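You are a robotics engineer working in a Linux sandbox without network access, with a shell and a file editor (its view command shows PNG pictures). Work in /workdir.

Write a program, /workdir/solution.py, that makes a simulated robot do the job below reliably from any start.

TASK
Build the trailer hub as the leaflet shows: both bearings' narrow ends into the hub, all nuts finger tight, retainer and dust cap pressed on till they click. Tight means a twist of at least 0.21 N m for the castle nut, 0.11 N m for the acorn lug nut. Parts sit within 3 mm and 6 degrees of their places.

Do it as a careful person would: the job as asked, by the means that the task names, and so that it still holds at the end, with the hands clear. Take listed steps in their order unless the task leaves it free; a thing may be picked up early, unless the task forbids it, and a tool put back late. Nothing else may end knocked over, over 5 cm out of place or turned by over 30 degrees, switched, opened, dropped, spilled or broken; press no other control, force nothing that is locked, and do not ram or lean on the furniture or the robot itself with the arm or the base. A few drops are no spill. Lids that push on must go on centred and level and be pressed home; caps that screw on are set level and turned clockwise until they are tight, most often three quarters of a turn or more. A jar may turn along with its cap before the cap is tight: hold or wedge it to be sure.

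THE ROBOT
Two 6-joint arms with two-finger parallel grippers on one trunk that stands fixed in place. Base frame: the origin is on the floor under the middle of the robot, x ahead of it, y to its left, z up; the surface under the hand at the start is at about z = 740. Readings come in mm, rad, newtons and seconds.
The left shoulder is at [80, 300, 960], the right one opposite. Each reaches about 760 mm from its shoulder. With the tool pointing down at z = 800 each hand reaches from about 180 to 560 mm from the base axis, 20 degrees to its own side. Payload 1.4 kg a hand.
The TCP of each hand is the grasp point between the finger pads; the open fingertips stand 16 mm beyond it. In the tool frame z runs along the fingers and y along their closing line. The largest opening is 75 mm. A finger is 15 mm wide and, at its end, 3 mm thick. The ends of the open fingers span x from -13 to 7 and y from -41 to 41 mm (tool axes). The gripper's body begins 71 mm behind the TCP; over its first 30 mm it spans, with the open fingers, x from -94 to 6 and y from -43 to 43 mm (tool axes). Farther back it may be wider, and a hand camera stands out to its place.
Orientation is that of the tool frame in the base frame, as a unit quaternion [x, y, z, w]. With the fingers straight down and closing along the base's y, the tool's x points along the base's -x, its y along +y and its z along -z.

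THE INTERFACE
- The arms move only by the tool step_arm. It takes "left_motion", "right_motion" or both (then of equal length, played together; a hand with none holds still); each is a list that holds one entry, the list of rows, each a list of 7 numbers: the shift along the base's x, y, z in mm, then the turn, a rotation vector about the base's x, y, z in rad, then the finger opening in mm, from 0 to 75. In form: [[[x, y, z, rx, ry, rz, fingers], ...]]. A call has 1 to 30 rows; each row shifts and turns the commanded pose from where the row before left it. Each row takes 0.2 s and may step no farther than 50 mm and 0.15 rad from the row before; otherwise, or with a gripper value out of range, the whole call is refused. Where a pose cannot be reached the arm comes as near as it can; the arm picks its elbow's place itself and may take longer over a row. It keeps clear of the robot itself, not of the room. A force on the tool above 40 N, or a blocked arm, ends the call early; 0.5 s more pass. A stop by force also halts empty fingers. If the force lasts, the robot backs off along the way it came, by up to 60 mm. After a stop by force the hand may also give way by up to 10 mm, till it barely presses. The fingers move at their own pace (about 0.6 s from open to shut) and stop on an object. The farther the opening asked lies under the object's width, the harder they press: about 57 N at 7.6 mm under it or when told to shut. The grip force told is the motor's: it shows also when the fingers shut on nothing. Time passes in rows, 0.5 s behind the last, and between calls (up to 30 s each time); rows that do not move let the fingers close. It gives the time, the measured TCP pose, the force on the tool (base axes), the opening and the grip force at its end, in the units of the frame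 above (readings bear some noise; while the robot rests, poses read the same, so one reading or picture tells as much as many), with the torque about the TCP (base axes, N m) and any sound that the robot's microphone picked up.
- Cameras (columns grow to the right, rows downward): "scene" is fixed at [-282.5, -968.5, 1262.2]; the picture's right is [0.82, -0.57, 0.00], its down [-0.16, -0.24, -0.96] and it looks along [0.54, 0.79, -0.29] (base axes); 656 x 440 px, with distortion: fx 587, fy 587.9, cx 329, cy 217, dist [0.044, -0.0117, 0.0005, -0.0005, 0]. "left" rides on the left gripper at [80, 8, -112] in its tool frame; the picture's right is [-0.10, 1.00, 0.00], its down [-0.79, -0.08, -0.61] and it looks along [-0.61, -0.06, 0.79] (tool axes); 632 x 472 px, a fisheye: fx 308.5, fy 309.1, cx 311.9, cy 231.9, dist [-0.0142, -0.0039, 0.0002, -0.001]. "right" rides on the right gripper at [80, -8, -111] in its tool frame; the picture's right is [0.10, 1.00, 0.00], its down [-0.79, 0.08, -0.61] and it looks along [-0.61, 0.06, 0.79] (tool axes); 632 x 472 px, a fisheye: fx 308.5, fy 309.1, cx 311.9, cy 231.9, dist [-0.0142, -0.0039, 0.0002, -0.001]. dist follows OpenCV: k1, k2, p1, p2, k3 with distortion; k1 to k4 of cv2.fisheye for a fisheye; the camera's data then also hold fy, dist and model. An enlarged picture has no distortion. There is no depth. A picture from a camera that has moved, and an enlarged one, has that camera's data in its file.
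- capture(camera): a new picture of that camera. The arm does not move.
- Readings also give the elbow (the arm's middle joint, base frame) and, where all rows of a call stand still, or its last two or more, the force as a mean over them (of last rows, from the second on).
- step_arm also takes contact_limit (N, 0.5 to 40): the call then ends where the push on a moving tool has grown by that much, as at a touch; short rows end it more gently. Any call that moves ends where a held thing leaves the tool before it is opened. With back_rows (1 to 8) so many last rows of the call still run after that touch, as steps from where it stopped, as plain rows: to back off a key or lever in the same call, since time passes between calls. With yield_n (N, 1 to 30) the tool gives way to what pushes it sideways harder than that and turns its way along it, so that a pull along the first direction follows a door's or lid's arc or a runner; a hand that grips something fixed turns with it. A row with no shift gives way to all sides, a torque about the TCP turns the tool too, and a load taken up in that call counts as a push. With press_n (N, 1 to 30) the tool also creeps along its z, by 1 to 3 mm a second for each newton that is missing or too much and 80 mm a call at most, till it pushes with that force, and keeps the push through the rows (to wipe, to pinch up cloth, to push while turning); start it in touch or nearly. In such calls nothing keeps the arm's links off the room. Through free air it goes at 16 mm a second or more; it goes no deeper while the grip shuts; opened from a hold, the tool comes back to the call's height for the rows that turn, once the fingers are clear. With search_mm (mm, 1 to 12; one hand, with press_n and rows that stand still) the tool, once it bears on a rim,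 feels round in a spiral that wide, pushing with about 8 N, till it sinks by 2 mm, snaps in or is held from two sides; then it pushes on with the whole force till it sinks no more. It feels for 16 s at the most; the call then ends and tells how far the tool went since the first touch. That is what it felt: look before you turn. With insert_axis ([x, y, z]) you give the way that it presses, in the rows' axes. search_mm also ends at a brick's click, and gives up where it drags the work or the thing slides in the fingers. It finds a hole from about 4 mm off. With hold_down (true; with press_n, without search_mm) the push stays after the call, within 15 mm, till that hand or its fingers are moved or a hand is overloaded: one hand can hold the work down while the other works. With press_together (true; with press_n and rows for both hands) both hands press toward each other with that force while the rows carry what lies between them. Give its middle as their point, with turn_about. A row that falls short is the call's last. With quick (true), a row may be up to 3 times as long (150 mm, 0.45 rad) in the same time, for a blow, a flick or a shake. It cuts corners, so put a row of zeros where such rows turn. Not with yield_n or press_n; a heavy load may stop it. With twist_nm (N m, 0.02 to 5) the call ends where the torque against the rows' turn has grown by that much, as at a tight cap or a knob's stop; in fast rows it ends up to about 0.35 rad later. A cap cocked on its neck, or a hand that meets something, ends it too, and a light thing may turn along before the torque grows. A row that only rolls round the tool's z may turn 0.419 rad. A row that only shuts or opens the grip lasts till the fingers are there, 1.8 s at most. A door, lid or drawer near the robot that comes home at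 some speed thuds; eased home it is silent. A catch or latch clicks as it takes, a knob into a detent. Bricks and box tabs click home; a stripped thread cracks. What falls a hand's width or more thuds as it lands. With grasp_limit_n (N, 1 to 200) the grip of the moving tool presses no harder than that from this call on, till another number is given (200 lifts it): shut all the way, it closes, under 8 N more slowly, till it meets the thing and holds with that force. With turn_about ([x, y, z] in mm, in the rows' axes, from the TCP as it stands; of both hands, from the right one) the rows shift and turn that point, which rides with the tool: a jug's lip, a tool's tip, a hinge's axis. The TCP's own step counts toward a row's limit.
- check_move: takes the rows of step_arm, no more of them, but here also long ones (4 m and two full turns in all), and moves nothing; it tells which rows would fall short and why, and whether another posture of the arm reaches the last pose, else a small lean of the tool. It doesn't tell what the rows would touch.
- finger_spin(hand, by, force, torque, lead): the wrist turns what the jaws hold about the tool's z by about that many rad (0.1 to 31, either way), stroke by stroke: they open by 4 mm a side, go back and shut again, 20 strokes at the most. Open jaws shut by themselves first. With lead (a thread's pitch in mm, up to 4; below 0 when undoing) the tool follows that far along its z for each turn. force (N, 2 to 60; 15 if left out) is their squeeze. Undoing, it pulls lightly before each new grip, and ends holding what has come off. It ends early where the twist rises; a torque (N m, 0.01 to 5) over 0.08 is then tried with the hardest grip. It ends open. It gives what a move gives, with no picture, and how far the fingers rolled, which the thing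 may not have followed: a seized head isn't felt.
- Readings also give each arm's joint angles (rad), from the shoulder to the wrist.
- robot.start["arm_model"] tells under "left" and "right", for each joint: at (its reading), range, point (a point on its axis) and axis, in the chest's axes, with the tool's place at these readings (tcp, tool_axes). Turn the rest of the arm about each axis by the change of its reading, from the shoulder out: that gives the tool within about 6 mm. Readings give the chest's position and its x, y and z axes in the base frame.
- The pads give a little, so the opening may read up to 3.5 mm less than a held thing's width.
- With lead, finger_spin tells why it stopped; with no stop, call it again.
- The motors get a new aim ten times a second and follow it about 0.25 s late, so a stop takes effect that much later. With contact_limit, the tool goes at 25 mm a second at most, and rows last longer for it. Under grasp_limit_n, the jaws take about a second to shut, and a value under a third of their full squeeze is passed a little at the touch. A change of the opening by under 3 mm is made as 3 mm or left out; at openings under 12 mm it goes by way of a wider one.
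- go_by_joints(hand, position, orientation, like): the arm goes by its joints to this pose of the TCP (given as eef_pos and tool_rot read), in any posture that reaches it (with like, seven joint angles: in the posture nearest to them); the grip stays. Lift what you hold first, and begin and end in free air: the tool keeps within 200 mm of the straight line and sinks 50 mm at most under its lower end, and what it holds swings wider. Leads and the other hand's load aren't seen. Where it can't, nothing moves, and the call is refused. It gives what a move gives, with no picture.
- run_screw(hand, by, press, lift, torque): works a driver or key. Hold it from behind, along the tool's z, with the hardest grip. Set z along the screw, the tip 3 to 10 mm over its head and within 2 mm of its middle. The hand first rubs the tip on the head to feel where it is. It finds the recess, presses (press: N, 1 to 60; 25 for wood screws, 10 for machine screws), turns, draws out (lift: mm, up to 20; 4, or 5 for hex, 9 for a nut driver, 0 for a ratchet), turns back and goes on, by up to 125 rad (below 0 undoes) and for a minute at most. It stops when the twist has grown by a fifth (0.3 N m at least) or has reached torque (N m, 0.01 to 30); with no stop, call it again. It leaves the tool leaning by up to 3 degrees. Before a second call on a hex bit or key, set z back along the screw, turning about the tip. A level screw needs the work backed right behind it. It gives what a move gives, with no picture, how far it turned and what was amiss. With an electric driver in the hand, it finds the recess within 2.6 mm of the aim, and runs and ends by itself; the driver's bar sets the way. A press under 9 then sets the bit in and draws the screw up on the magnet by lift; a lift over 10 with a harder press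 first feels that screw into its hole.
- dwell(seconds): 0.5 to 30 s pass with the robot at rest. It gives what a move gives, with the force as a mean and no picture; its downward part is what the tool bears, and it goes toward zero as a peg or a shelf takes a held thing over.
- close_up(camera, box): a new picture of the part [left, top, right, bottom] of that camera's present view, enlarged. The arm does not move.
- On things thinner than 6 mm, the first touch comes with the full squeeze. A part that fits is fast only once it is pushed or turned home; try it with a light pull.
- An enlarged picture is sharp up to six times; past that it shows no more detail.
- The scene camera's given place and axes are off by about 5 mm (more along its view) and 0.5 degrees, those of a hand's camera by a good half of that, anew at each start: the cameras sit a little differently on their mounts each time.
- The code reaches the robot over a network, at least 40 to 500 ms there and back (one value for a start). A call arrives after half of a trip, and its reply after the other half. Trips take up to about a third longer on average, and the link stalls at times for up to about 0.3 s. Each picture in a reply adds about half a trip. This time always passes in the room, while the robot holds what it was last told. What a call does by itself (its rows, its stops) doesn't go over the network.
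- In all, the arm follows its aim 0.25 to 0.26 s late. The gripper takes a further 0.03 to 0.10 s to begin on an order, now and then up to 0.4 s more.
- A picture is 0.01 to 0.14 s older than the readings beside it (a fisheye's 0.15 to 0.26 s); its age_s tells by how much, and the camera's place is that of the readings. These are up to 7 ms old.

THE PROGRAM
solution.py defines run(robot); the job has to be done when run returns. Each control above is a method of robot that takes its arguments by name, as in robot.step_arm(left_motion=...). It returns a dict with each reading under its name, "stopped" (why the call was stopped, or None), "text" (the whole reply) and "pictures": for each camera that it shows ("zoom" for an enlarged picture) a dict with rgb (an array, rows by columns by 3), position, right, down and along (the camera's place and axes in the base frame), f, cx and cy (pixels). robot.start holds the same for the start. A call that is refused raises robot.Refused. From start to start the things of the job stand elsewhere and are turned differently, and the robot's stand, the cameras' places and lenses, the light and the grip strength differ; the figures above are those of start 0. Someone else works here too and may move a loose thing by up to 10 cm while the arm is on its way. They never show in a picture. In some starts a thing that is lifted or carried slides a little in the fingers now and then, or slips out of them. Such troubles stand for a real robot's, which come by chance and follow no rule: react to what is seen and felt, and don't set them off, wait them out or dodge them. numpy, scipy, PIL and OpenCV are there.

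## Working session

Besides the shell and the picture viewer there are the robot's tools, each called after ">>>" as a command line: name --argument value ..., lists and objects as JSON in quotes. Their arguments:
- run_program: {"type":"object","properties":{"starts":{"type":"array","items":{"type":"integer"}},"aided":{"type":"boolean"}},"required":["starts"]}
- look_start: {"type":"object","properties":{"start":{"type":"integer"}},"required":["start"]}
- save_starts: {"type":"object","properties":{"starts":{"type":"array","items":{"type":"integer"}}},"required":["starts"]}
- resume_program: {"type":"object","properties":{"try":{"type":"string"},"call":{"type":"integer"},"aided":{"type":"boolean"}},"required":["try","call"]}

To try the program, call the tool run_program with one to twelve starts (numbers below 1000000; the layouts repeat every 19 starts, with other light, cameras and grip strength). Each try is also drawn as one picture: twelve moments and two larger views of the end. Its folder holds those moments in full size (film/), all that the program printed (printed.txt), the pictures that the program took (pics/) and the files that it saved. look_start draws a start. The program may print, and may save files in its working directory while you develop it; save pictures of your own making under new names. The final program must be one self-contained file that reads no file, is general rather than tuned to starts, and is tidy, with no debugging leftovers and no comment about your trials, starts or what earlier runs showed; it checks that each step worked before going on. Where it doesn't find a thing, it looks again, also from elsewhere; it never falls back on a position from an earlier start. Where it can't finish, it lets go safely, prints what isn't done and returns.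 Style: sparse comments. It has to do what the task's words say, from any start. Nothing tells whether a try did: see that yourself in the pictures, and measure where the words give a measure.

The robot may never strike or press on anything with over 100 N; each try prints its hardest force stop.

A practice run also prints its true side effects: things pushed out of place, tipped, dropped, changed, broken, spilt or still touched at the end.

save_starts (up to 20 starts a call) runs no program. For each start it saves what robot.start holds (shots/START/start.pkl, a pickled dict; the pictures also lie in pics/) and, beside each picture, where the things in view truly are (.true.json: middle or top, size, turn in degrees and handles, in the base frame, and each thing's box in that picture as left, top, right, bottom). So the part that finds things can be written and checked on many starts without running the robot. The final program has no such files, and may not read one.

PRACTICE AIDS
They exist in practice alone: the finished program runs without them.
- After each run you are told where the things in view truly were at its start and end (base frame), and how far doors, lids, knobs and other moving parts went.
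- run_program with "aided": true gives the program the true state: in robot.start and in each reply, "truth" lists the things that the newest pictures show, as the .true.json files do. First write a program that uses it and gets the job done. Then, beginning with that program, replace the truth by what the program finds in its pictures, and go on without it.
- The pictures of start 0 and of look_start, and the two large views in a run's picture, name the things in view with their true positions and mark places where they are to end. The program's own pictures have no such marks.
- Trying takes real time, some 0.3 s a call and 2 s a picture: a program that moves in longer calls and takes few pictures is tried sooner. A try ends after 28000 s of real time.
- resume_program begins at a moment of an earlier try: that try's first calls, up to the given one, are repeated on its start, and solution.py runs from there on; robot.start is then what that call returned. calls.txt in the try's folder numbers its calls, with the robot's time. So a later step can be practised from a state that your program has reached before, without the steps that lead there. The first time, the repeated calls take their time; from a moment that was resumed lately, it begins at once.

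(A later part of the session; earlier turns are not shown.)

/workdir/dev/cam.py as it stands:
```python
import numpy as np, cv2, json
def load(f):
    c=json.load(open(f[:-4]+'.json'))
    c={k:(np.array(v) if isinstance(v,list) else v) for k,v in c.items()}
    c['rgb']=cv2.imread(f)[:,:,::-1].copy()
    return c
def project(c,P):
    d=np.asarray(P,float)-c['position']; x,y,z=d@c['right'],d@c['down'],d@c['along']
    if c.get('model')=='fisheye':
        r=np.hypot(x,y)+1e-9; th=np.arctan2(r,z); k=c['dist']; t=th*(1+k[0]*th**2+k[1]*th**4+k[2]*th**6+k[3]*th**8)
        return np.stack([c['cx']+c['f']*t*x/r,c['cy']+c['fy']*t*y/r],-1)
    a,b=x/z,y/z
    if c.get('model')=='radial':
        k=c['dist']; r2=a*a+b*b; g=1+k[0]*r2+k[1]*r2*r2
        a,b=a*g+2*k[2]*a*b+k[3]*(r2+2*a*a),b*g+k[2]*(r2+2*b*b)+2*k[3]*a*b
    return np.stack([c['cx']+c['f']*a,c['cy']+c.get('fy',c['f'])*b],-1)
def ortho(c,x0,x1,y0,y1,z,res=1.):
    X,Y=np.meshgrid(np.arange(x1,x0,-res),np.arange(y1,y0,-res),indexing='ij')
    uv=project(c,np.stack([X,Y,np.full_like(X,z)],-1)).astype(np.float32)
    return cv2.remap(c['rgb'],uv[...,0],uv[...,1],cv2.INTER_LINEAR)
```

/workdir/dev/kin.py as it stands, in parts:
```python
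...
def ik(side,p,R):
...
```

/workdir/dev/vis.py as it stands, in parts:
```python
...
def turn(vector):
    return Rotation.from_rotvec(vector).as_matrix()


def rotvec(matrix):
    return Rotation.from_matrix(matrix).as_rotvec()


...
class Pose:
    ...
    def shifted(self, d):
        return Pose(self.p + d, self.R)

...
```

```bash
cd /workdir && cat dev/kin.py dev/vis.py dev/shapes.py dev/exp.py dev/vtool.py
```

```text
import numpy as np
from scipy.spatial.transform import Rotation as Rot
def Rz(a): return Rot.from_rotvec([0,0,a]).as_matrix()
def Ry(a): return Rot.from_rotvec([0,a,0]).as_matrix()
def Rx(a): return Rot.from_rotvec([a,0,0]).as_matrix()
DOWN = np.array([[-1.,0,0],[0,1,0],[0,0,-1]])
R0=np.array([[0,0,1.],[0,1,0],[-1,0,0]])
LO=np.array([-2.583,-1.536,0.035,-1.536,0.035,-2.059]); HI=np.array([3.019,2.059,3.054,1.536,3.107,2.059])
def fk(side,q):
    s=1 if side=='left' else -1
    R=Rz(-s*q[0]); p=np.array([60,300*s,960.])+R@[20,0,0]
    R=R@Ry(q[1]); p=p+R@[0,0,264]
    R=R@Ry(q[2]-np.pi/2); p=p+R@[245,0,60]
    R=R@Ry(q[3]); p=p+R@[74,0,0]
    R=R@Rz(s*(q[4]-np.pi/2))@Rx(-s*q[5])@R0
    return p+R@[44,0,166.3],R
def ik(side,p,R):
    s=1 if side=='left' else -1
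    W=p-R@[44,0,166.3]-[60,300*s,960]
    yaw=np.arctan2(W[1],W[0])
    phi,a,b=Rot.from_matrix(Rz(-yaw)@R@R0.T).as_euler('YZX')
    x=np.hypot(W[0],W[1])-20-74*np.cos(phi); z=W[2]+74*np.sin(phi)
    l2=np.hypot(245,60); d=np.hypot(x,z)
    c=(d*d-264**2-l2**2)/(2*264*l2)
    if abs(c)>1: return None
    bend=np.arccos(c)
    q2=np.arctan2(x,z)-np.arctan2(l2*np.sin(bend),264+l2*np.cos(bend))
    e=bend+np.arctan2(60,245)
    return np.array([-s*yaw,q2,e,phi-q2-(e-np.pi/2),s*a+np.pi/2,-s*b])
if __name__=='__main__':
    import pickle
    np.set_printoptions(precision=3, suppress=True)
    for s in (0,4):
        d=pickle.load(open(f'shots/{s}/start.pkl','rb'))
        for h in ('left','right'):
            q=np.delete(d[h+'_joint angles'],2)
            p,R=fk(h,q); print(p,d[h+'_eef_pos'],Rot.from_matrix(R).as_quat(),d[h+'_tool_rot'])
            print(q,ik(h,np.array(d[h+'_eef_pos']),Rot.from_quat(d[h+'_tool_rot']).as_matrix()))
import cv2
import numpy as np
from scipy.spatial import ConvexHull
from scipy.spatial.transform import Rotation

cv2.setNumThreads(1)
X, Y, Z = np.eye(3)


def unit(v):
    return v / (np.linalg.norm(v, axis=-1, keepdims=True) + 1e-12)


def turn(vector):
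    return Rotation.from_rotvec(vector).as_matrix()


def rotvec(matrix):
    return Rotation.from_matrix(matrix).as_rotvec()


def angle(a, b):
    return float(np.arccos(np.clip(unit(a) @ unit(b), -1, 1)))


def swing(a, b):
    """The least turn that takes direction a to direction b."""
    axis = np.cross(a, b)
    if np.linalg.norm(axis) < 1e-9:
        axis = np.cross(a, X if abs(unit(a)[0]) < 0.9 else Y)
    return turn(unit(axis) * angle(a, b))


class Pose:
    def __init__(self, p=(0, 0, 0), R=None):
        self.p = np.array(p, float)
        self.R = np.eye(3) if R is None else np.array(R, float)

    def __matmul__(self, other):
        if isinstance(other, Pose):
            return Pose(self.p + self.R @ other.p, self.R @ other.R)
        return np.asarray(other, float) @ self.R.T + self.p

    @property
    def inv(self):
        return Pose(-self.R.T @ self.p, self.R.T)

    @property
    def axis(self):
        return self.R[:, 2]

    def shifted(self, d):
        return Pose(self.p + d, self.R)

    def turned(self, R, about=None):
        about = self.p if about is None else about
        return Pose(about + R @ (self.p - about), R @ self.R)


# ---------------------------------------------------------------- shapes

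class Lathe:
    """A surface of revolution; the profile (r, z) runs with the solid on its left."""

    def __init__(self, profile, at=(0, 0), faint=(), step=2.0, solid=True):
        self.at, self.solid = np.array([*at, 0.0]), solid
        profile = np.array(profile, float)
        self.a, self.b = profile[:-1], profile[1:]
        along = unit(self.b - self.a)
        self.normal = np.c_[along[:, 1], -along[:, 0]]
        closed = np.allclose(profile[0], profile[-1])
        rings = []
        for i, (r, z) in enumerate(profile[:-1] if closed else profile):
            if r > 0:
                before = self.normal[i - 1 if i or closed else 0]
                after = self.normal[min(i, len(along) - 1)]
                count = int(np.clip(2 * np.pi * r / step, 12, 90))
                for t in np.arange(count) * 2 * np.pi / count:
                    rings.append([r, z, np.cos(t), np.sin(t), *before, *after, i not in faint])
        self.rings = np.array(rings)
        walls = [(i, (k + 0.5) / n) for i, length in enumerate(np.linalg.norm(self.b - self.a, axis=1))
                 for n in [int(round(length / step))] for k in range(n) if abs(self.normal[i, 0]) > 0.2]
        self.wall = np.array([[*(self.a[i] + s * (self.b[i] - self.a[i])), *self.normal[i]]
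                              for i, s in walls]).reshape(-1, 4)

    def edges(self, eye):
        eye = eye - self.at
        r, z, c, s, r1, z1, r2, z2, sharp = self.rings.T
        out, up = eye[0] * c + eye[1] * s - r, eye[2] - z
        front1, front2 = r1 * out + z1 * up > 0, r2 * out + z2 * up > 0
        keep = (front1 != front2) | ((sharp > 0) & front1)
        points, tangents = [np.c_[r * c, r * s, z][keep]], [np.c_[-s, c, 0 * s][keep]]
        r, z, nr, nz = self.wall.T
        cos = (r - nz / nr * (eye[2] - z)) / (np.hypot(*eye[:2]) + 1e-9)
        keep = (abs(cos) < 0.97) & (nr > 0)
        for sign in (1, -1):
            t = np.arctan2(eye[1], eye[0]) + sign * np.arccos(cos[keep])
            c, s = np.cos(t), np.sin(t)
            points.append(np.c_[(r[keep] + 0.01) * c, (r[keep] + 0.01) * s, z[keep]])
            tangents.append(np.c_[-nz[keep] * c, -nz[keep] * s, nr[keep]])
        return np.vstack(points) + self.at, np.vstack(tangents)

    def hides(self, points, eye):
        if not self.solid:
            return np.zeros(len(points), bool)
        p, d = (points - self.at)[:, None], unit(eye - points)[:, None]
        nr, nz = self.normal.T
        level = abs(nr) < 1e-6
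        gap = (self.normal * self.a).sum(1) - nz * p[..., 2]
        rate = nz * d[..., 2]
        qa = nr ** 2 * (d[..., :2] ** 2).sum(-1) - rate ** 2
        qb = nr ** 2 * (p[..., :2] * d[..., :2]).sum(-1) + gap * rate
        qc = nr ** 2 * (p[..., :2] ** 2).sum(-1) - gap ** 2
        root = qb ** 2 - qa * qc
        hidden = np.zeros(len(points), bool)
        span = self.b - self.a
        with np.errstate(all="ignore"):
            for sign in (1, -1):
                t = np.where(level, gap / rate, (sign * np.sqrt(root) - qb) / qa)
                r = np.hypot(p[..., 0] + t * d[..., 0], p[..., 1] + t * d[..., 1]) - self.a[:, 0]
                z = p[..., 2] + t * d[..., 2] - self.a[:, 1]
                s = (r * span[:, 0] + z * span[:, 1]) / (span ** 2).sum(1)
                hidden |= ((t > 0.4) & (s >= 0) & (s <= 1) & (abs(r * nr + z * nz) < 0.05)).any(1)
        return hidden


class Block:
    """A convex solid given by its corners."""

    def __init__(self, corners, step=2.0, solid=True, drawn=True):
        corners = np.array(corners, float)
        hull = ConvexHull(corners)
        self.corners, self.solid = corners, solid
        self.planes = np.unique(hull.equations.round(5), axis=0)
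        samples = []
        for i, face in enumerate(hull.simplices if drawn else []):
            for k, j in enumerate(hull.neighbors[i]):
                n1, n2 = hull.equations[i, :3], hull.equations[j, :3]
                if j > i and n1 @ n2 < 0.999:
                    a, b = corners[np.delete(face, k)]
                    n = int(np.linalg.norm(b - a) / step)
                    samples += [[*(a + (m + 0.5) / n * (b - a)), *unit(b - a), *n1, *n2] for m in range(n)]
        self.samples = np.array(samples).reshape(-1, 4, 3)

    def edges(self, eye):
        p, tangent, n1, n2 = self.samples.transpose(1, 0, 2)
        keep = (((eye - p) * n1).sum(1) > 0) | (((eye - p) * n2).sum(1) > 0)
        return p[keep], tangent[keep]

    def hides(self, points, eye, margin=-0.05):
        if not self.solid:
            return np.zeros(len(points), bool)
        height = points @ self.planes[:, :3].T + self.planes[:, 3] - margin
        rate = (eye - points) @ self.planes[:, :3].T + 1e-9
        t = -height / rate
        return np.where(rate < 0, t, 0).max(1).clip(0) < np.where(rate > 0, t, 1).min(1).clip(None, 1)


def prism(outline, z0, z1, at=(0, 0), **kw):
    return Block([(x + at[0], y + at[1], z) for x, y in outline for z in (z0, z1)], **kw)


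def polygon(radius, n, phase=0.0):
    return [(radius * np.cos(t), radius * np.sin(t)) for t in phase + np.arange(n) * 2 * np.pi / n]


def rectangle(a, b):
    return [(a, b), (-a, b), (-a, -b), (a, -b)]


def outline_of(shape, pose, eye, others=()):
    """The edge points and tangents of a shape that can be seen from eye, in the shape's frame."""
    local = pose.inv @ eye
    points, tangents = map(np.vstack, zip(*(piece.edges(local) for piece in shape)))
    for pieces, where in [(shape, pose), *others]:
        into, seen_from = where.inv @ pose, where.inv @ eye
        for piece in pieces:
            keep = ~piece.hides(into @ points, seen_from)
            points, tangents = points[keep], tangents[keep]
    return points, tangents


# ---------------------------------------------------------------- pictures

class Picture:
    """A picture with its camera at pose (x right, y down, z along the view)."""

    def __init__(self, data, pose):
        self.rgb, self.pose = np.ascontiguousarray(data["rgb"]), pose
        self.f = np.array([data["f"], data.get("fy", data["f"])])
        self.centre = np.array([data["cx"], data["cy"]])
        self.dist = data["dist"] if data.get("model") == "fisheye" else None

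    def project(self, points):
        v = self.pose.inv @ points
        if self.dist is None:
            return self.centre + self.f * v[..., :2] / np.maximum(v[..., 2:], 1e-3)
        r = np.hypot(v[..., 0], v[..., 1]) + 1e-9
        t = np.arctan2(r, v[..., 2])
        k = self.dist
        t = np.where(t < 1.05, t * (1 + t * t * (k[0] + t * t * (k[1] + t * t * (k[2] + t * t * k[3])))), 9)
        return self.centre + self.f * v[..., :2] * (t / r)[..., None]

    def sample(self, points, grain):
        """The colours at an array of points about grain mm apart, and where they are known."""
        uv = self.project(points).astype(np.float32)
        shrink = grain * self.f[0] / np.linalg.norm(points[len(points) // 2, points.shape[1] // 2] - self.pose.p)
        rgb = cv2.GaussianBlur(self.rgb, (0, 0), 0.45 * shrink) if shrink > 1.3 else self.rgb
        known = ((uv > 1) & (uv < np.array(rgb.shape[1::-1]) - 2)).all(-1)
        return cv2.remap(rgb, uv, None, cv2.INTER_LINEAR, borderMode=cv2.BORDER_REPLICATE), known


class Patch:
    """The part of a picture round a point, seen squarely, at grain mm a pixel."""

    def __init__(self, picture, point, half, grain):
        eye = picture.pose.p
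        self.pose = Pose(eye, swing(picture.pose.axis, point - eye) @ picture.pose.R)
        distance = np.linalg.norm(point - eye)
        self.grain, self.f, self.half = grain, distance / grain, int(half / grain)
        u, v = np.meshgrid(*2 * [np.arange(-self.half, self.half + 1) * grain])
        self.rgb, self.known = picture.sample(self.pose @ np.dstack([u, v, 0 * u + distance]), grain)
        tone = cv2.GaussianBlur(np.log(self.rgb.astype(np.float32) + 20), (0, 0), 0.8)
        gx, gy = (cv2.Sobel(tone, -1, i, 1 - i, scale=1 / 8) for i in (1, 0))
        self.tensor = np.dstack([(a * b).sum(2) for a, b in ((gx, gx), (gx, gy), (gy, gy))])
        self.tensor *= self.known[..., None]

    def project(self, points, tangents):
        v, t = self.pose.inv @ points, tangents @ self.pose.R
        xy = v[:, :2] / v[:, 2:]
        along = unit(t[:, :2] - xy * t[:, 2:])
        return self.half + self.f * xy, np.c_[-along[:, 1], along[:, 0]], v

    def covers(self, uv):
        i = np.clip(uv.round().astype(int), 0, 2 * self.half)
        return self.known[i[:, 1], i[:, 0]] & (abs(uv - self.half).max(1) < self.half - 1)

    @staticmethod
    def across(tensor, nx, ny):
        xx, xy, yy = np.moveaxis(tensor, -1, 0)
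        energy = xx * nx * nx + 2 * xy * nx * ny + yy * ny * ny
        return np.sqrt(np.maximum(energy - 4 * (xx + yy - energy), 0))

    def profiles(self, uv, normal, offsets):
        at = (uv[:, None] + normal[:, None] * offsets[:, None]).astype(np.float32)
        return self.across(cv2.remap(self.tensor, at, None, cv2.INTER_LINEAR), normal[:, :1], normal[:, 1:])

    def responses(self):
        if not hasattr(self, "maps"):
            t = np.arange(12) * np.pi / 12
            self.maps = np.array([cv2.GaussianBlur(edginess(self.across(self.tensor, np.cos(a), np.sin(a)), 0.05),
                                                   (0, 0), 0.8) for a in t], np.float32)
        return self.maps


def edginess(strength, half=0.03):
    return strength ** 2 / (strength ** 2 + half ** 2)


def search(patch, shape, pose, reach, others=(), count=1, samples=150):
    """Slide a shape across the patch by up to reach mm; gives the best (score, pose) pairs."""
    points, tangents = outline_of(shape, pose, patch.pose.p, others)
    if len(points) < 12:
        return []
    pick = np.linspace(0, len(points) - 1, min(samples, len(points))).astype(int)
    uv, normal, _ = patch.project(pose @ points[pick], tangents[pick] @ pose.R.T)
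    n = max(1, int(reach / patch.grain))
    bins = np.round(np.arctan2(normal[:, 1], normal[:, 0]) / np.pi * 12).astype(int) % 12
    maps, total = patch.responses(), np.zeros((2 * n + 1, 2 * n + 1), np.float32)
    for (u, v), b in zip(uv.round().astype(int).tolist(), bins):
        u0, v0 = max(0, n - u), max(0, n - v)
        part = maps[b, max(0, v - n):max(0, v + n + 1), max(0, u - n):max(0, u + n + 1)]
        total[v0:v0 + part.shape[0], u0:u0 + part.shape[1]] += part
    peaks = np.argwhere(total == cv2.dilate(total, np.ones((5, 5))))
    peaks = peaks[np.argsort(-total[tuple(peaks.T)])[:count]]
    scale = (patch.pose.inv @ pose.p)[2] / patch.f
    return [(total[v, u] / len(pick), pose.shifted(patch.pose.R @ [u - n, v - n, 0] * scale)) for v, u in peaks]


def refine(patch, shape, pose, prior, slack, others=(), reaches=(5, 4, 3, 2, 2)):
    """Pull a shape's edges onto those of the patch, held to prior within slack (mm, rad)."""
    stiff = np.repeat(1 / np.array(slack, float) ** 2, 3)
    points, tangents = outline_of(shape, pose, patch.pose.p, others)
    if len(points) < 12:
        return pose
    for reach in reaches:
        uv, normal, v = patch.project(pose @ points, tangents @ pose.R.T)
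        offsets = np.arange(-reach - 1, reach + 1.1, 0.5)
        g = patch.profiles(uv, normal, offsets)
        left, mid, right = g[:, :-2], g[:, 1:-1], g[:, 2:]
        shift = offsets[1:-1] + 0.25 * (left - right) / np.minimum(left - 2 * mid + right, -1e-9)
        worth = edginess(mid) * ((mid > left) & (mid >= right))
        shift = np.where(worth > 0, shift, 99)
        push = patch.f / v[:, 2:] * np.c_[normal, -(normal * v[:, :2]).sum(1) / v[:, 2]] @ patch.pose.R.T
        J = np.c_[push, np.cross(points @ pose.R.T, push)]
        off = np.r_[pose.p - prior.p, rotvec(pose.R @ prior.R.T)]
        step = np.zeros(6)
        for width in (0.7 * reach, 0.5 * reach, 0.4 * reach):
            w = worth * np.exp(-0.5 * ((shift - (J @ step)[:, None]) / width) ** 2)
            w /= (w.sum(1, keepdims=True) + 0.15) * (2 * width) ** 2
            step = np.linalg.solve(J.T * w.sum(1) @ J + np.diag(stiff), J.T @ (w * shift).sum(1) - stiff * off)
        pose = Pose(pose.p + step[:3], turn(step[3:]) @ pose.R)
    return pose


def match(patch, shape, pose, others=()):
    """The share of a shape's visible edges that lie on edges of the patch, and their number."""
    points, tangents = outline_of(shape, pose, patch.pose.p, others)
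    uv, normal, _ = patch.project(pose @ points, tangents @ pose.R.T)
    inside = patch.covers(uv)
    if inside.sum() < 12:
        return 0.0, 0
    g = patch.profiles(uv[inside], normal[inside], np.arange(-2, 2.1, 0.5))
    peak = g[:, 2:-2].max(1)
    return float((edginess(peak) * (peak >= g.max(1) * 0.97)).mean()), int(inside.sum())
from vis import *
SEAL = [Lathe([(20.3, 0), (25, 0), (25, 9.6), (22, 9.6), (20.3, 9.6), (19.3, 8.6), (19.3, 1), (20.3, 0)], faint=(5, 6))]
BEARING = [Lathe([(13.95, 0), (21.5, 0), (21.5, 2), (19.5, 2), (17.6, 13), (18.05, 13), (18.05, 14.5), (13.95, 14.5),
                  (12.9, 13.5), (12.9, 1), (13.95, 0)], faint=(3, 4, 5))]
WASHER = [Lathe([(10, 0), (18.5, 0), (18.5, 3), (10, 3), (10, 0)])]
RETAINER = [Lathe([(17.5, 0), (20, 0), (20, 14), (19.65, 14.4), (10, 14.4), (10, 13), (17.5, 13), (17.5, 0)], faint=(2, 5, 6))]
CAP = [Lathe([(23, 0), (24.5, 0), (24.5, 4), (27.5, 4), (27.5, 5.2), (24.5, 5.2), (24.5, 29.7), (23.3, 33.7),
              (11.85, 36), (0, 36)], faint=(2, 3, 6))]
CASTLE = [prism(polygon(16.5, 6), 0, 12.5, step=1.2), prism(polygon(11.7, 6), 12.4, 12.5, step=1.2, solid=False),
          *(Block([turn((k + 0.5) * np.pi / 3 * Z) @ [x, y, z] for x in (11.5, 13.9) for y in (-3.9, 3.9)
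                   for z in (12.5, 16.3)], step=3.8) for k in range(6))]
LUG = [Lathe([(6.6, 6), (6.6, 0.9), (7.5, 0), (9.9, 0), (10.4, 0.5), (10.4, 6), (6.6, 6)], faint=(0, 4), step=1.5),
       prism(polygon(10.9, 6), 6.6, 27.2, step=1.2),
       Lathe([(9.3, 27.2), (8.8, 29.4), (7.5, 31.4), (5.4, 33), (2.9, 34), (0, 34.3)], faint=(1, 2, 3, 4), step=1.5)]
STUDS = np.array([(x, y, 70.5) for x, y in polygon(57.15, 5)])
HUB = [Lathe([(14.6, 0), (29, 0), (29, 44.3), (71.9, 44.3), (71.9, 52.4), (28.9, 52.4), (28.9, 60.8), (28.9, 75),
              (24.8, 75), (24.8, 68.5), (22, 68.5), (22, 60.2), (14.6, 60.2), (14.6, 0)], faint=(0, 2, 5), step=2.5),
       *(Lathe([(6.1, 52.4), (6.1, 69.5), (5.1, 70.5), (0, 70.5)], at=stud[:2], faint=(1, 2)) for stud in STUDS)]
STAND = [prism(rectangle(60, 75), 9.9, 10, step=4), prism(rectangle(60, 75), 0, 9.9, drawn=False),
         prism(rectangle(22, 22), 10, 46, drawn=False), prism(rectangle(38.3, 38.3), 48.5, 48.7, step=4),
         Lathe([(23.2, 52), (23.2, 57.5), (19.1, 57.5), (19.1, 68), (12.45, 68), (12.45, 130.9), (9.35, 130.9),
                (9.35, 148.3), (8.35, 149.3), (0, 149.3)], faint=(0, 7)),
         *(Lathe([(5.1, 14.6), (0, 14.6)], at=xy, step=3) for xy in rectangle(49.3, 64.3))]
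import sys, numpy as np, time, pickle
from kin import *
from cam import project
np.set_printoptions(precision=2, suppress=True, linewidth=200)
LOG=open('log.txt','a')
def log(*a): print(*a,file=LOG,flush=True)
class Arm:
    def __init__(s, robot, side):
        s.robot=robot; s.side=side; s.r=robot.start
        s.p=s.pos().copy(); s.R=s.rot().copy(); s.w=75
    def pos(s): return np.array(s.r[s.side+'_eef_pos'])
    def rot(s): return Rot.from_quat(s.r[s.side+'_tool_rot']).as_matrix()
    def q(s): return np.delete(s.r[s.side+'_joint angles'],2)
    def move(s,p=None,R=None,w=None,step=45,astep=0.14,still=0,**kw):
        p=s.p if p is None else np.array(p,float); R=s.R if R is None else R; w=s.w if w is None else w
        d=p-s.p; rv=Rot.from_matrix(R@s.R.T).as_rotvec()
        n=int(max(1,np.ceil(np.linalg.norm(d)/step),np.ceil(np.linalg.norm(rv)/astep)))
        rows=[[*map(float,d/n),*map(float,rv/n),float(w)]]*n+[[0,0,0,0,0,0,float(w)]]*still
        while rows:
            s.r=s.robot.step_arm(**{s.side+'_motion':[rows[:30]]},**kw); rows=rows[30:]
        s.p=p; s.R=R; s.w=w
        log(s.side,'t',s.r['time_s'],'cmd',p,'err',s.pos()-p,'rerr',np.degrees(Rot.from_matrix(s.rot()@R.T).as_rotvec()),'F',s.r[s.side+'_ft_force'],'T',s.r[s.side+'_ft_torque'],'w',s.r[s.side+'_gripper_width'],s.r['stopped'])
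        return s.r
SH=[]
def shot(arm,tag,P=None,h=None,cam=None):
    cam=cam or arm.side
    if P is None: r=arm.robot.capture(camera=cam); c=r['pictures'][cam]; arm.cam=c
    else:
        u,v=project(arm.cam,P); u=np.clip(u,h,632-h); v=np.clip(v,h,472-h)
        r=arm.robot.close_up(camera=cam,box=[int(u-h),int(v-h),int(u+h),int(v+h)]); c=r['pictures']['zoom']
    c=dict(c,tag=tag,q=arm.q(),tcp=arm.pos(),R=arm.rot(),side=arm.side,w=arm.r[arm.side+'_gripper_width'],truth=r.get('truth'))
    pickle.dump(c,open('s%03d_%s.pkl'%(len(SH),tag),'wb')); SH.append(1)
    import cv2; cv2.imwrite('s%03d_%s.png'%(len(SH)-1,tag),c['rgb'][:,:,::-1])
    return c
def lookpose(side,P,dist,elev,az=None,off=25):
    """camera at dist from P, elev deg from vertical; P seen off deg from tool z"""
    s=1 if side=='left' else -1
    P=np.array(P,float)
    if az is None: az=np.arctan2(P[1]-300*s,P[0]-60)
    R=Rz(az)@Ry(-np.radians(elev-off))@DOWN
    d=Rz(az)@[np.sin(np.radians(elev)),0,-np.cos(np.radians(elev))]
    return P-dist*d-R@[80,8*s,-111],R
def ok(side,p,R):
    q=ik(side,np.array(p,float),R)
    return q is not None and (q>LO+.03).all() and (q<HI-.03).all()
def view(A,tag,P,dist,elev,rad,off=25,az=None,wide=False):
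    p,R=lookpose(A.side,P,dist,elev,az,off)
    if not ok(A.side,p,R) or p[2]<790: log('skip',tag,dist,elev,p); return
    if np.linalg.norm((p-A.p)[:2])>70 and min(p[2],A.p[2])<930:
        if A.p[2]<930: A.move([A.p[0],A.p[1],930])
        A.move([p[0],p[1],max(930,p[2])],R)
    A.move(p,R,still=2)
    if wide or not hasattr(A,'cam'): shot(A,tag+'w')
    s=1 if A.side=='left' else -1
    if not hasattr(A,'mount'):
        c=A.cam; A.mount=(A.rot().T@(c['position']-A.pos()),[A.rot().T@c[k] for k in ('right','down','along')])
    A.cam=dict(A.cam,position=A.pos()+A.rot()@A.mount[0],**{k:A.rot()@v for k,v in zip(('right','down','along'),A.mount[1])})
    c=shot(A,tag,P,max(50,308*(rad/dist+0.07)))
from vis import *
import pickle,glob
np.set_printoptions(precision=2, suppress=True, linewidth=200)
def pic(f):
    c=pickle.load(open(f,'rb'))
    M=np.array([c['right'],c['down'],c['along']]).T; u,_,v=np.linalg.svd(M)
    p=Picture(c,Pose(c['position'],u@v)); p.data=c
    return p
def draw(patch,items,scale=1,label=''):
    im=cv2.resize(patch.rgb[:,:,::-1].copy(),None,fx=scale,fy=scale,interpolation=cv2.INTER_CUBIC)
    for it in items:
        shape,pose=it[:2]; others=it[2] if len(it)>2 else ()
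        P,T=outline_of(shape,pose,patch.pose.p,others)
        uv,n,_=patch.project(pose@P,T@pose.R.T)
        for (u,v),(a,b) in zip((uv+.5)*scale-.5,n):
            cv2.line(im,(int((u-b*1.5)*16),int((v+a*1.5)*16)),(int((u+b*1.5)*16),int((v-a*1.5)*16)),it[3] if len(it)>3 else (0,0,255),1,cv2.LINE_AA,4)
    cv2.putText(im,label,(3,14),0,0.45,(0,255,255),1)
    return im
def sheet(ims,cols,f='/tmp/m.png',size=None):
    if size: ims=[cv2.resize(i,(size,int(size*i.shape[0]/i.shape[1])),interpolation=cv2.INTER_AREA) for i in ims]
    h=max(i.shape[0] for i in ims); w=max(i.shape[1] for i in ims)
    M=np.zeros(((len(ims)+cols-1)//cols*h,cols*w,3),np.uint8)
    for k,i in enumerate(ims): M[k//cols*h:k//cols*h+i.shape[0],k%cols*w:k%cols*w+i.shape[1]]=i
    cv2.imwrite(f,M)
def ringmap(patch,pose,rs,zs):
    t=np.arange(120)*2*np.pi/120
    out=np.zeros((len(zs),len(rs)))
    for i,z in enumerate(zs):
        P=np.stack([rs[:,None]*np.cos(t),rs[:,None]*np.sin(t),np.full((len(rs),120),z)],-1).reshape(-1,3)
        T=np.tile(np.c_[-np.sin(t),np.cos(t),0*t],(len(rs),1))
        uv,n,_=patch.project(pose@P,T@pose.R.T)
        g=patch.profiles(uv,n,np.array([-1.,0,1]))
        out[i]=(edginess(g[:,1],0.02)*(g[:,1]>=g.max(1))).reshape(len(rs),120).mean(1)
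    return out
def peaks(m,rs,zs,thr=0.25,k=7):
    m=m.astype(np.float32); pk=np.argwhere((m==cv2.dilate(m,np.ones((k,k))))&(m>thr))
    return sorted([(round(float(rs[j]),2),round(float(zs[i]),2),round(float(m[i,j]),2)) for i,j in pk],key=lambda a:-a[2])
from scipy.spatial import cKDTree
def bundle(make,par,views,free,rounds=(6,4,3,2,2,1.5,1.5),slack=(10,0.06),sig=1.0):
    """views: list of dict(patch,pose,prior,others)"""
    par=dict(par); p0=dict(par); nv=len(views); nf=len(free)
    for reach in rounds:
        sh=make(**par); shs=[make(**{**par,k:par[k]+0.02}) for k in free]
        N=nf+6*nv; rec=[]
        for i,V in enumerate(views):
            pa,pose=V['patch'],V['pose']; eye=pose.inv@pa.pose.p
            P,T=outline_of(sh,pose,pa.pose.p,V.get('others',()))
            uv,normal,v=pa.project(pose@P,T@pose.R.T)
            offsets=np.arange(-reach-1,reach+1.1,0.5); g=pa.profiles(uv,normal,offsets)
            left,mid,right=g[:,:-2],g[:,1:-1],g[:,2:]
            shift=offsets[1:-1]+0.25*(left-right)/np.minimum(left-2*mid+right,-1e-9)
            worth=edginess(mid)*((mid>left)&(mid>=right)); shift=np.where(worth>0,shift,99)
            push=pa.f/v[:,2:]*np.c_[normal,-(normal*v[:,:2]).sum(1)/v[:,2]]@pa.pose.R.T
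            J=np.zeros((len(P),N)); J[:,nf+6*i:nf+6*i+6]=np.c_[push,np.cross(P@pose.R.T,push)]
            for k,s2 in enumerate(shs):
                P2=np.vstack([q.edges(eye)[0] for q in s2]); d,j=cKDTree(P2).query(P)
                J[:,k]=np.where(d<0.1,(((P2[j]-P)@pose.R.T)*push).sum(1)/0.02,0)
            rec.append((J,worth,shift))
        stiff=np.r_[np.full(nf,1/sig**2),np.tile(np.repeat(1/np.array(slack)**2,3),nv)]
        off=np.concatenate([[par[k]-p0[k] for k in free]]+[np.r_[V['pose'].p-V['prior'].p,rotvec(V['pose'].R@V['prior'].R.T)] for V in views])
        step=np.zeros(N)
        for width in (0.7*reach,0.5*reach,0.4*reach):
            H=np.diag(stiff); b=-stiff*off
            for J,worth,shift in rec:
                w=worth*np.exp(-0.5*((shift-(J@step)[:,None])/width)**2); w/=(w.sum(1,keepdims=True)+.15)*(2*width)**2
                H=H+J.T*w.sum(1)@J; b=b+J.T@(w*shift).sum(1)
            step=np.linalg.solve(H,b)
        for k,n in enumerate(free): par[n]+=step[k]
        for i,V in enumerate(views):
            s=step[nf+6*i:nf+6*i+6]; V['pose']=Pose(V['pose'].p+s[:3],turn(s[3:])@V['pose'].R)
    return par
def setup(files,sh,p0,cz,half,grain,yaws=(0,),slack=(10,0.05)):
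    views=[]
    for f in files:
        q=p0
        if isinstance(f,tuple): f,q=f
        P=pic(f); c=q@[0,0,cz]
        pa=Patch(P,c,half+25,max(0.6,half/70))
        best=max((search(pa,sh,Pose(q.p,q.R@turn(y*Z)),22)[0] for y in yaws),key=lambda a:a[0])[1]
        q=Pose(q.p,best.R)
        p=refine(pa,sh,best,q,slack)
        pa=Patch(P,p@[0,0,cz],half,grain*2); p=refine(pa,sh,p,q,slack)
        views.append(dict(patch=pa,pose=p,prior=q,pic=P,cz=cz,half=half,grain=grain,f=f))
    return views
def finer(views):
    for V in views: V['patch']=Patch(V['pic'],V['pose']@[0,0,V['cz']],V['half'],V['grain'])
def report(name,make,par,views,free,**kw):
    par=bundle(make,par,views,free,**kw); finer(views); par=bundle(make,par,views,free,rounds=(4,3,2,2,1.5,1.5),**kw)
    print(name,', '.join(f'{k}={v:.2f}' for k,v in par.items()))
    sh=make(**par); ims=[]
    for V in views:
        print('    %.2f'%match(V['patch'],sh,V['pose'])[0],V['pose'].p-V['prior'].p,np.degrees(rotvec(V['pose'].R@V['prior'].R.T)))
        ims.append(draw(V['patch'],[(sh,V['pose'])],1,name))
    return par,ims
```

View /workdir/start0/pics/000_scene.png

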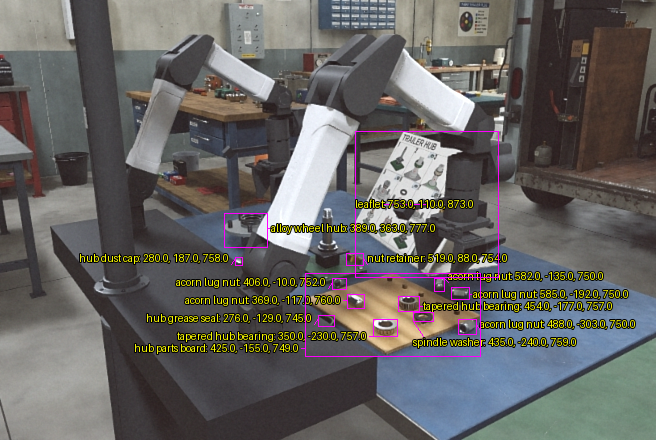

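View /workdir/start0/pics/000_left.png

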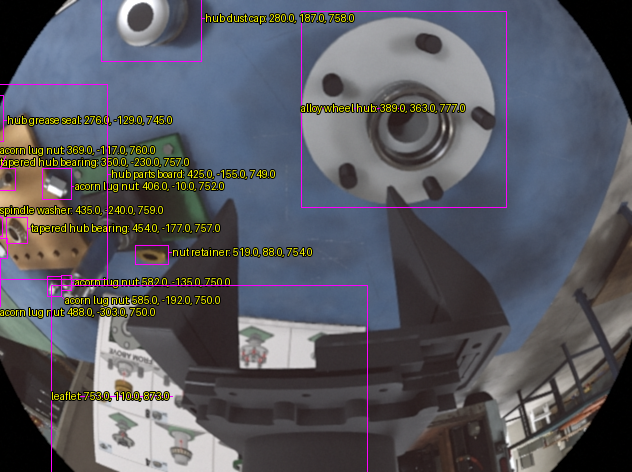

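```bash
cd /workdir && ls runs/006_start0 | head -80 | tr '\n' ' '; echo; cat runs/006_start0/calls.txt | head -10; cat dev/cam.py dev/mont.py; python3 - <<'E'
import pickle
d=pickle.load(open('shots/0/start.pkl','rb'))
print(d.keys())
print(d['pictures']['left'].keys())
E
cat shots/0/pics/*left.true.json | head -c 1500
```

```text
calls.txt film film.png log.txt pics printed.txt s000_hubw.pkl s000_hubw.png s001_hub.pkl s001_hub.png s002_hubc.pkl s002_hubc.png s003_hubw.pkl s003_hubw.png s004_hub.pkl s004_hub.png s005_hubc.pkl s005_hubc.png s006_hubw.pkl s006_hubw.png s007_hub.pkl s007_hub.png s008_hubc.pkl s008_hubc.png s009_capw.pkl s009_capw.png s010_cap.pkl s010_cap.png s011_standw.pkl s011_standw.png s012_stand.pkl s012_stand.png s013_standt.pkl s013_standt.png s014_standw.pkl s014_standw.png s015_stand.pkl s015_stand.png s016_standt.pkl s016_standt.png s017_standw.pkl s017_standw.png s018_stand.pkl s018_stand.png s019_standt.pkl s019_standt.png s020_standw.pkl s020_standw.png s021_stand.pkl s021_stand.png s022_standt.pkl s022_standt.png s023_gripw.pkl s023_gripw.png s024_grip.pkl s024_grip.png s025_standside.pkl s025_standside.png s026_gripw.pkl s026_gripw.png s027_grip.pkl s027_grip.png s028_b1w.pkl s028_b1w.png s029_b1.pkl s029_b1.png s030_b2w.pkl s030_b2w.png s031_b2.pkl s031_b2.png s032_washw.pkl s032_washw.png s033_wash.pkl s033_wash.png s034_lugw.pkl s034_lugw.png s035_lug.pkl s035_lug.png s036_sealw.pkl s036_sealw.png 
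1 1.1 s step_arm
2 2.7 s step_arm
3 2.9 s capture
4 3.2 s close_up
5 3.5 s close_up
6 6.6 s step_arm
7 6.8 s capture
8 7.0 s close_up
9 7.3 s close_up
10 10.6 s step_arm
import numpy as np, cv2, json
def load(f):
    c=json.load(open(f[:-4]+'.json'))
    c={k:(np.array(v) if isinstance(v,list) else v) for k,v in c.items()}
    c['rgb']=cv2.imread(f)[:,:,::-1].copy()
    return c
def project(c,P):
    d=np.asarray(P,float)-c['position']; x,y,z=d@c['right'],d@c['down'],d@c['along']
    if c.get('model')=='fisheye':
        r=np.hypot(x,y)+1e-9; th=np.arctan2(r,z); k=c['dist']; t=th*(1+k[0]*th**2+k[1]*th**4+k[2]*th**6+k[3]*th**8)
        return np.stack([c['cx']+c['f']*t*x/r,c['cy']+c['fy']*t*y/r],-1)
    a,b=x/z,y/z
    if c.get('model')=='radial':
        k=c['dist']; r2=a*a+b*b; g=1+k[0]*r2+k[1]*r2*r2
        a,b=a*g+2*k[2]*a*b+k[3]*(r2+2*a*a),b*g+k[2]*(r2+2*b*b)+2*k[3]*a*b
    return np.stack([c['cx']+c['f']*a,c['cy']+c.get('fy',c['f'])*b],-1)
def ortho(c,x0,x1,y0,y1,z,res=1.):
    X,Y=np.meshgrid(np.arange(x1,x0,-res),np.arange(y1,y0,-res),indexing='ij')
    uv=project(c,np.stack([X,Y,np.full_like(X,z)],-1)).astype(np.float32)
    return cv2.remap(c['rgb'],uv[...,0],uv[...,1],cv2.INTER_LINEAR)
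import sys, cv2, numpy as np
out=sys.argv[1]; cols=int(sys.argv[2]); sc=float(sys.argv[3]); fs=sys.argv[4:]
ims=[]
for f in fs:
    im=cv2.imread(f)
    im=cv2.resize(im,None,fx=sc,fy=sc,interpolation=cv2.INTER_AREA if sc<1 else cv2.INTER_CUBIC)
    lab='/'.join([f.split('/')[-3] if len(f.split('/'))>2 else '',f.split('/')[-1][:-4]])
    cv2.putText(im,lab,(3,12),0,0.4,(0,255,255),1)
    ims.append(im)
h=max(i.shape[0] for i in ims); w=max(i.shape[1] for i in ims)
rows=(len(ims)+cols-1)//cols
M=np.zeros((rows*h,cols*w,3),np.uint8)
for k,i in enumerate(ims): M[k//cols*h:k//cols*h+i.shape[0],k%cols*w:k%cols*w+i.shape[1]]=i
cv2.imwrite(out,M)
dict_keys(['stopped', 'text', 'time_s', 'left_eef_pos', 'left_tool_rot', 'left_ft_force', 'left_ft_torque', 'left_gripper_width', 'left_gripper_force', 'left_joint angles', 'left_elbow', 'right_eef_pos', 'right_tool_rot', 'right_ft_force', 'right_ft_torque', 'right_gripper_width', 'right_gripper_force', 'right_joint angles', 'right_elbow', 'chest position', 'chest axes', 'pictures', 'arm_model'])
dict_keys(['position', 'right', 'down', 'along', 'f', 'cx', 'cy', 'fy', 'dist', 'model', 'age_s', 'rgb'])
{"time_s": 0.0, "things": [{"name": "hub grease seal", "centre": [276.0, -129.0, 745.0], "size": [50.0, 50.0, 10.0], "yaw": -108.0, "tilt": 0, "foot_top_z": [740.0, 750.0], "box": [-20, 95, 3, 141]}, {"name": "tapered hub bearing", "centre": [454.0, -177.0, 757.0], "size": [43.0, 43.0, 14.0], "yaw": -34.0, "tilt": 0, "foot_top_z": [750.0, 764.0], "box": [6, 217, 27, 243]}, {"name": "alloy wheel hub", "centre": [389.0, 363.0, 777.0], "size": [142.0, 143.0, 75.0], "yaw": 4.0, "tilt": 0, "foot_top_z": [740.0, 815.0], "box": [301, 11, 506, 207]}, {"name": "tapered hub bearing", "centre": [350.0, -230.0, 757.0], "size": [43.0, 43.0, 14.0], "yaw":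 -90.0, "tilt": 180, "foot_top_z": [750.0, 764.0], "box": [-28, 168, -14, 199]}, {"name": "spindle washer", "centre": [435.0, -240.0, 759.0], "size": [37.0, 37.0, 3.0], "yaw": -90.0, "tilt": 0, "foot_top_z": [758.0, 761.0], "box": [-11, 217, 2, 236]}, {"name": "castle nut", "centre": [515.0, 171.0, 754.0], "size": [33.0, 29.0, 16.0], "yaw": -21.0, "tilt": 27, "foot_top_z": [737.0, 771.0]}, {"name": "nut retainer", "centre": [519.0, 88.0, 754.0], "size": [40.0, 40.0, 14.0], "yaw": 88.0, "tilt": 22, "foot_top_z": [740.0, 768.0], "box": [135, 245, 168, 264]}, {"name": "hub dust cap", "centre": [280.0, 187.0, 758.0], "size": [55.0, 55.0, 36.0], "yaw": -99.0, "tilt": 0, "foot_top_z": [740.0, 776.0], "box": [101, -28, 201, 61]}, {"name": "acorn lug nut", "centre": [585.0, -192.0, 750.0], "size": [22.0, 21.0, 34.0], "yaw": -145.0, "tilt": 93, "fo
```

```bash
cd /workdir && cat > dev/arm0.py <<'E'
import pickle
from vis import *
np.set_printoptions(precision=2, suppress=True, linewidth=200)
DOWN = np.diag([-1.0, 1, -1])
LOW = np.array([-2.583, -1.536, 0.035, -1.536, 0.035, -2.059])
HIGH = np.array([3.019, 2.059, 3.054, 1.536, 3.107, 2.059])
LOG=open('log.txt','a')
def log(*a): print(*a,file=LOG,flush=True)
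def chain(side, q):
    frames = []
    pose = Pose([60, 300 * side, 960])
    for shift, axis, a in zip(([0, 0, 0], [20, 0, 0], [0, 0, 264], [245, 0, 60], [74, 0, 0], [0, 0, 0]),
                              (-side * Z, Y, Y, Y, side * Z, -side * X), q - np.array([0, 0, 1, 0, 1, 0]) * np.pi / 2):
        pose = pose @ Pose(shift, turn(axis * a))
        frames.append((pose.p, pose.R @ axis))
    return pose @ Pose([166.3, 0, -44], turn(Y * np.pi / 2)), frames
def forward(side,q): return chain(side,q)[0]
def jacobian(side,q):
    tool,frames=chain(side,q)
    return np.array([[*np.cross(a,tool.p-p),*a] for p,a in frames]).T
from kin import ik
def inverse(side,pose): return ik('left' if side>0 else 'right',pose.p,pose.R)
class Arm:
    def __init__(s,robot,name):
        s.robot,s.name,s.side=robot,name,1 if name=='left' else -1
        s.r=robot.start; s.aim=s.q.copy(); s.grip=75; s.rec=[]
        s.band=np.array([4,19,17,13,11,9.5])/1e3; s.bias=-np.array([0,3,5,-1,0,0])/1e3; s.way=np.zeros(6)
    @property
    def q(s): return np.delete(s.r[s.name+'_joint angles'],2)
    @property
    def read(s): return Pose(s.r[s.name+'_eef_pos'],Rotation.from_quat(s.r[s.name+'_tool_rot']).as_matrix())
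    @property
    def qq(s): return inverse(s.side,s.read)
    def note(s,tag):
        s.rec.append(dict(tag=tag,aim=s.aim.copy(),q=s.q,qq=s.qq,F=np.array(s.r[s.name+'_ft_force']),T=np.array(s.r[s.name+'_ft_torque']),t=s.r['time_s'],stopped=s.r['stopped'],text=s.r['text']))
        pickle.dump(s.rec,open(s.name+'.pkl','wb'))
    def send(s,aims,tag='',**kw):
        rows=[]; a=forward(s.side,s.aim)
        for q in aims:
            b=forward(s.side,q); d,r=b.p-a.p,rotvec(b.R@a.R.T)
            n=int(max(np.linalg.norm(d)/49,np.linalg.norm(r)/0.148))+1
            rows+=[[*map(float,d/n),*map(float,r/n),float(s.grip)]]*n; a=b
        while rows:
            s.r=s.robot.step_arm(**{s.name+'_motion':[rows[:30]]},**kw); rows=rows[30:]
        s.aim=np.array(aims[-1]); s.note(tag)
    def line(s,goal,step=30,tag='line',**kw):
        a=s.read; d,r=goal.p-a.p,rotvec(goal.R@a.R.T)
        n=int(max(np.linalg.norm(d)/step,np.linalg.norm(r)/0.12))+1
        last=s.qq; aims=[]
        for t in np.arange(1,n+1)/n:
            q=inverse(s.side,Pose(a.p+t*d,turn(t*r)@a.R))
            s.way=np.where(abs(q-last)>0.0008,np.sign(q-last),0); last=np.where(s.way!=0,q,last)
            aims.append(q+s.bias+s.band*s.way)
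        s.send(aims,tag,**kw)
        s.rec[-1].update(goal=q,way=s.way)
        log(tag,'t %.1f'%s.r['time_s'],'err',s.read.p-goal.p,np.degrees(rotvec(s.read.R@goal.R.T)),'dq',((s.qq-q)*1e3).round(1),s.way.astype(int),'F',s.r[s.name+'_ft_force'],s.r['stopped'])
E
cat > solution.py <<'E'
import sys; sys.path.insert(0,'/workdir/dev')
from arm0 import *
def run(robot):
    A=Arm(robot,'right'); rng=np.random.default_rng(1)
    log(A.q-A.qq, robot.start['right_joint angles'], robot.start['right_eef_pos'], robot.start['right_tool_rot'])
    for k in range(5):
        g=Pose([rng.uniform(280,480),rng.uniform(-350,-150),rng.uniform(880,930)],turn(rng.uniform(-1,1)*Z)@turn(-rng.uniform(0,.4)*Y)@DOWN)
        A.line(g,tag='far'); A.line(g,tag='fix'); A.line(g,tag='fix')
        if k%2: A.send([A.qq+A.bias],'centre')
        A.r=robot.dwell(seconds=3); A.note('dwell'); log('dwell',A.read.p-g.p)
        g=g.shifted([0,0,-30]); A.line(g,step=8,tag='down'); A.line(g,tag='fix')
        g=g.shifted(rng.normal(0,1.5,3)); A.line(g,tag='small'); A.line(g,tag='fix')
    T=robot.start['truth']
    P=np.array([t['centre'][:2] for t in T])
    best=max(((x,y) for x in range(280,440,20) for y in range(-420,-340,20)),key=lambda a:np.linalg.norm(P-a,axis=1).min())
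    A.grip=0
    g=Pose([*best,880],DOWN); A.line(g); g=g.shifted([0,0,-95]); A.line(g)
    for z in range(775,733,-4): A.line(Pose([*best,z],DOWN),tag='press%d'%z)
    A.line(g,tag='up')
    A.line(g.shifted([0,0,-50]),step=5,tag='limit',contact_limit=8); log(A.r['text'][:400])
    A.send([A.aim]*3,'still'); log(A.read.p,A.r['right_ft_force'])
    A.aim=A.qq
    A.line(g,tag='up'); A.line(g.shifted([10,10,20]),tag='up'); A.line(g,tag='back')
E

```

```text
(no output)
```

>>> run_program --starts '[0,1]' --aided true

```text
start 0: the program ran to its end; ended at 83 s after 61 calls; force stops 0; side effects: none; picture: runs/008_start0/film.png
truly, at the start (base frame, mm): hub grease seal middle [276.0, -129.0, 745.0], turned -108.0 degrees; tapered hub bearing middle [454.0, -177.0, 757.0], turned -34.0 degrees; alloy wheel hub middle [389.0, 363.0, 777.0], turned 4.0 degrees; tapered hub bearing middle [350.0, -230.0, 757.0], turned -90.0 degrees; spindle washer middle [435.0, -240.0, 759.0], turned -90.0 degrees; castle nut middle [515.0, 171.0, 754.0], turned -21.0 degrees; nut retainer middle [519.0, 88.0, 754.0], turned 88.0 degrees; hub dust cap middle [280.0, 187.0, 758.0], turned -99.0 degrees; acorn lug nut middle [585.0, -192.0, 750.0], turned -145.0 degrees; acorn lug nut middle [582.0, -135.0, 750.0], turned 133.0 degrees; acorn lug nut middle [406.0, -10.0, 752.0], turned 123.0 degrees; acorn lug nut middle [369.0, -117.0, 760.0], turned 5.0 degrees; acorn lug nut middle [488.0, -303.0, 750.0], turned 100.0 degrees; hub parts board middle [425.0, -155.0, 749.0], turned -90.0 degrees; leaflet middle [753.0, 110.0, 873.0], turned -104.0 degrees
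truly, at the end (base frame, mm): hub grease seal middle [276.0, -129.0, 745.0], turned -108.0 degrees; tapered hub bearing middle [454.0, -177.0, 757.0], turned -34.0 degrees; alloy wheel hub middle [389.0, 363.0, 777.0], turned 4.0 degrees; tapered hub bearing middle [350.0, -230.0, 757.0], turned -90.0 degrees; spindle washer middle [435.0, -240.0, 759.0], turned -90.0 degrees; castle nut middle [515.0, 171.0, 754.0], turned -21.0 degrees; nut retainer middle [519.0, 88.0, 754.0], turned 88.0 degrees; hub dust cap middle [280.0, 187.0, 758.0], turned -99.0 degrees; acorn lug nut middle [585.0, -192.0, 750.0], turned -145.0 degrees; acorn lug nut middle [582.0, -135.0, 750.0], turned 133.0 degrees; acorn lug nut middle [406.0, -10.0, 752.0], turned 123.0 degrees; acorn lug nut middle [369.0, -117.0, 760.0], turned 5.0 degrees; acorn lug nut middle [488.0, -303.0, 750.0], turned 100.0 degrees; hub parts board middle [425.0, -155.0, 749.0], turned -90.0 degrees; leaflet middle [753.0, 110.0, 873.0], turned -104.0 degrees

start 1: the program ran to its end; ended at 91 s after 61 calls; force stops 0; side effects: none; picture: runs/008_start1/film.png
truly, at the start (base frame, mm): hub grease seal middle [620.0, -264.0, 751.0], turned -6.0 degrees; tapered hub bearing middle [619.0, 162.0, 747.0], turned -76.0 degrees; alloy wheel hub middle [520.0, 395.0, 777.0], turned 10.0 degrees; tapered hub bearing middle [428.0, -222.0, 757.0], turned -80.0 degrees; spindle washer middle [514.0, -218.0, 759.0], turned -80.0 degrees; castle nut middle [396.0, 245.0, 748.0], turned -160.0 degrees; nut retainer middle [336.0, 168.0, 747.0], turned -77.0 degrees; hub dust cap middle [359.0, 431.0, 758.0], turned -142.0 degrees; acorn lug nut middle [609.0, 16.0, 750.0], turned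 -82.0 degrees; acorn lug nut middle [299.0, -101.0, 750.0], turned -171.0 degrees; acorn lug nut middle [428.0, 178.0, 750.0], turned 2.0 degrees; acorn lug nut middle [335.0, 65.0, 750.0], turned 42.0 degrees; acorn lug nut middle [649.0, -147.0, 750.0], turned 145.0 degrees; hub parts board middle [490.0, -136.0, 749.0], turned -80.0 degrees; leaflet middle [787.0, 252.0, 873.0], turned -89.0 degrees
truly, at the end (base frame, mm): hub grease seal middle [620.0, -264.0, 751.0], turned -6.0 degrees; tapered hub bearing middle [619.0, 162.0, 747.0], turned -76.0 degrees; alloy wheel hub middle [520.0, 395.0, 777.0], turned 10.0 degrees; tapered hub bearing middle [428.0, -222.0, 757.0], turned -80.0 degrees; spindle washer middle [514.0, -218.0, 759.0], turned -80.0 degrees; castle nut middle [396.0, 245.0, 748.0], turned -160.0 degrees; nut retainer middle [336.0, 168.0, 747.0], turned -77.0 degrees; hub dust cap middle [359.0, 431.0, 758.0], turned -142.0 degrees; acorn lug nut middle [609.0, 16.0, 750.0], turned -82.0 degrees; acorn lug nut middle [299.0, -101.0, 750.0], turned -171.0 degrees; acorn lug nut middle [428.0, 178.0, 750.0], turned 2.0 degrees; acorn lug nut middle [335.0, 65.0, 750.0], turned 42.0 degrees; acorn lug nut middle [649.0, -147.0, 750.0], turned 145.0 degrees; hub parts board middle [490.0, -136.0, 749.0], turned -80.0 degrees; leaflet middle [787.0, 252.0, 873.0], turned -89.0 degrees; gasket rest middle [380.0, -845.0, 747.0], turned -90.0 degrees
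```

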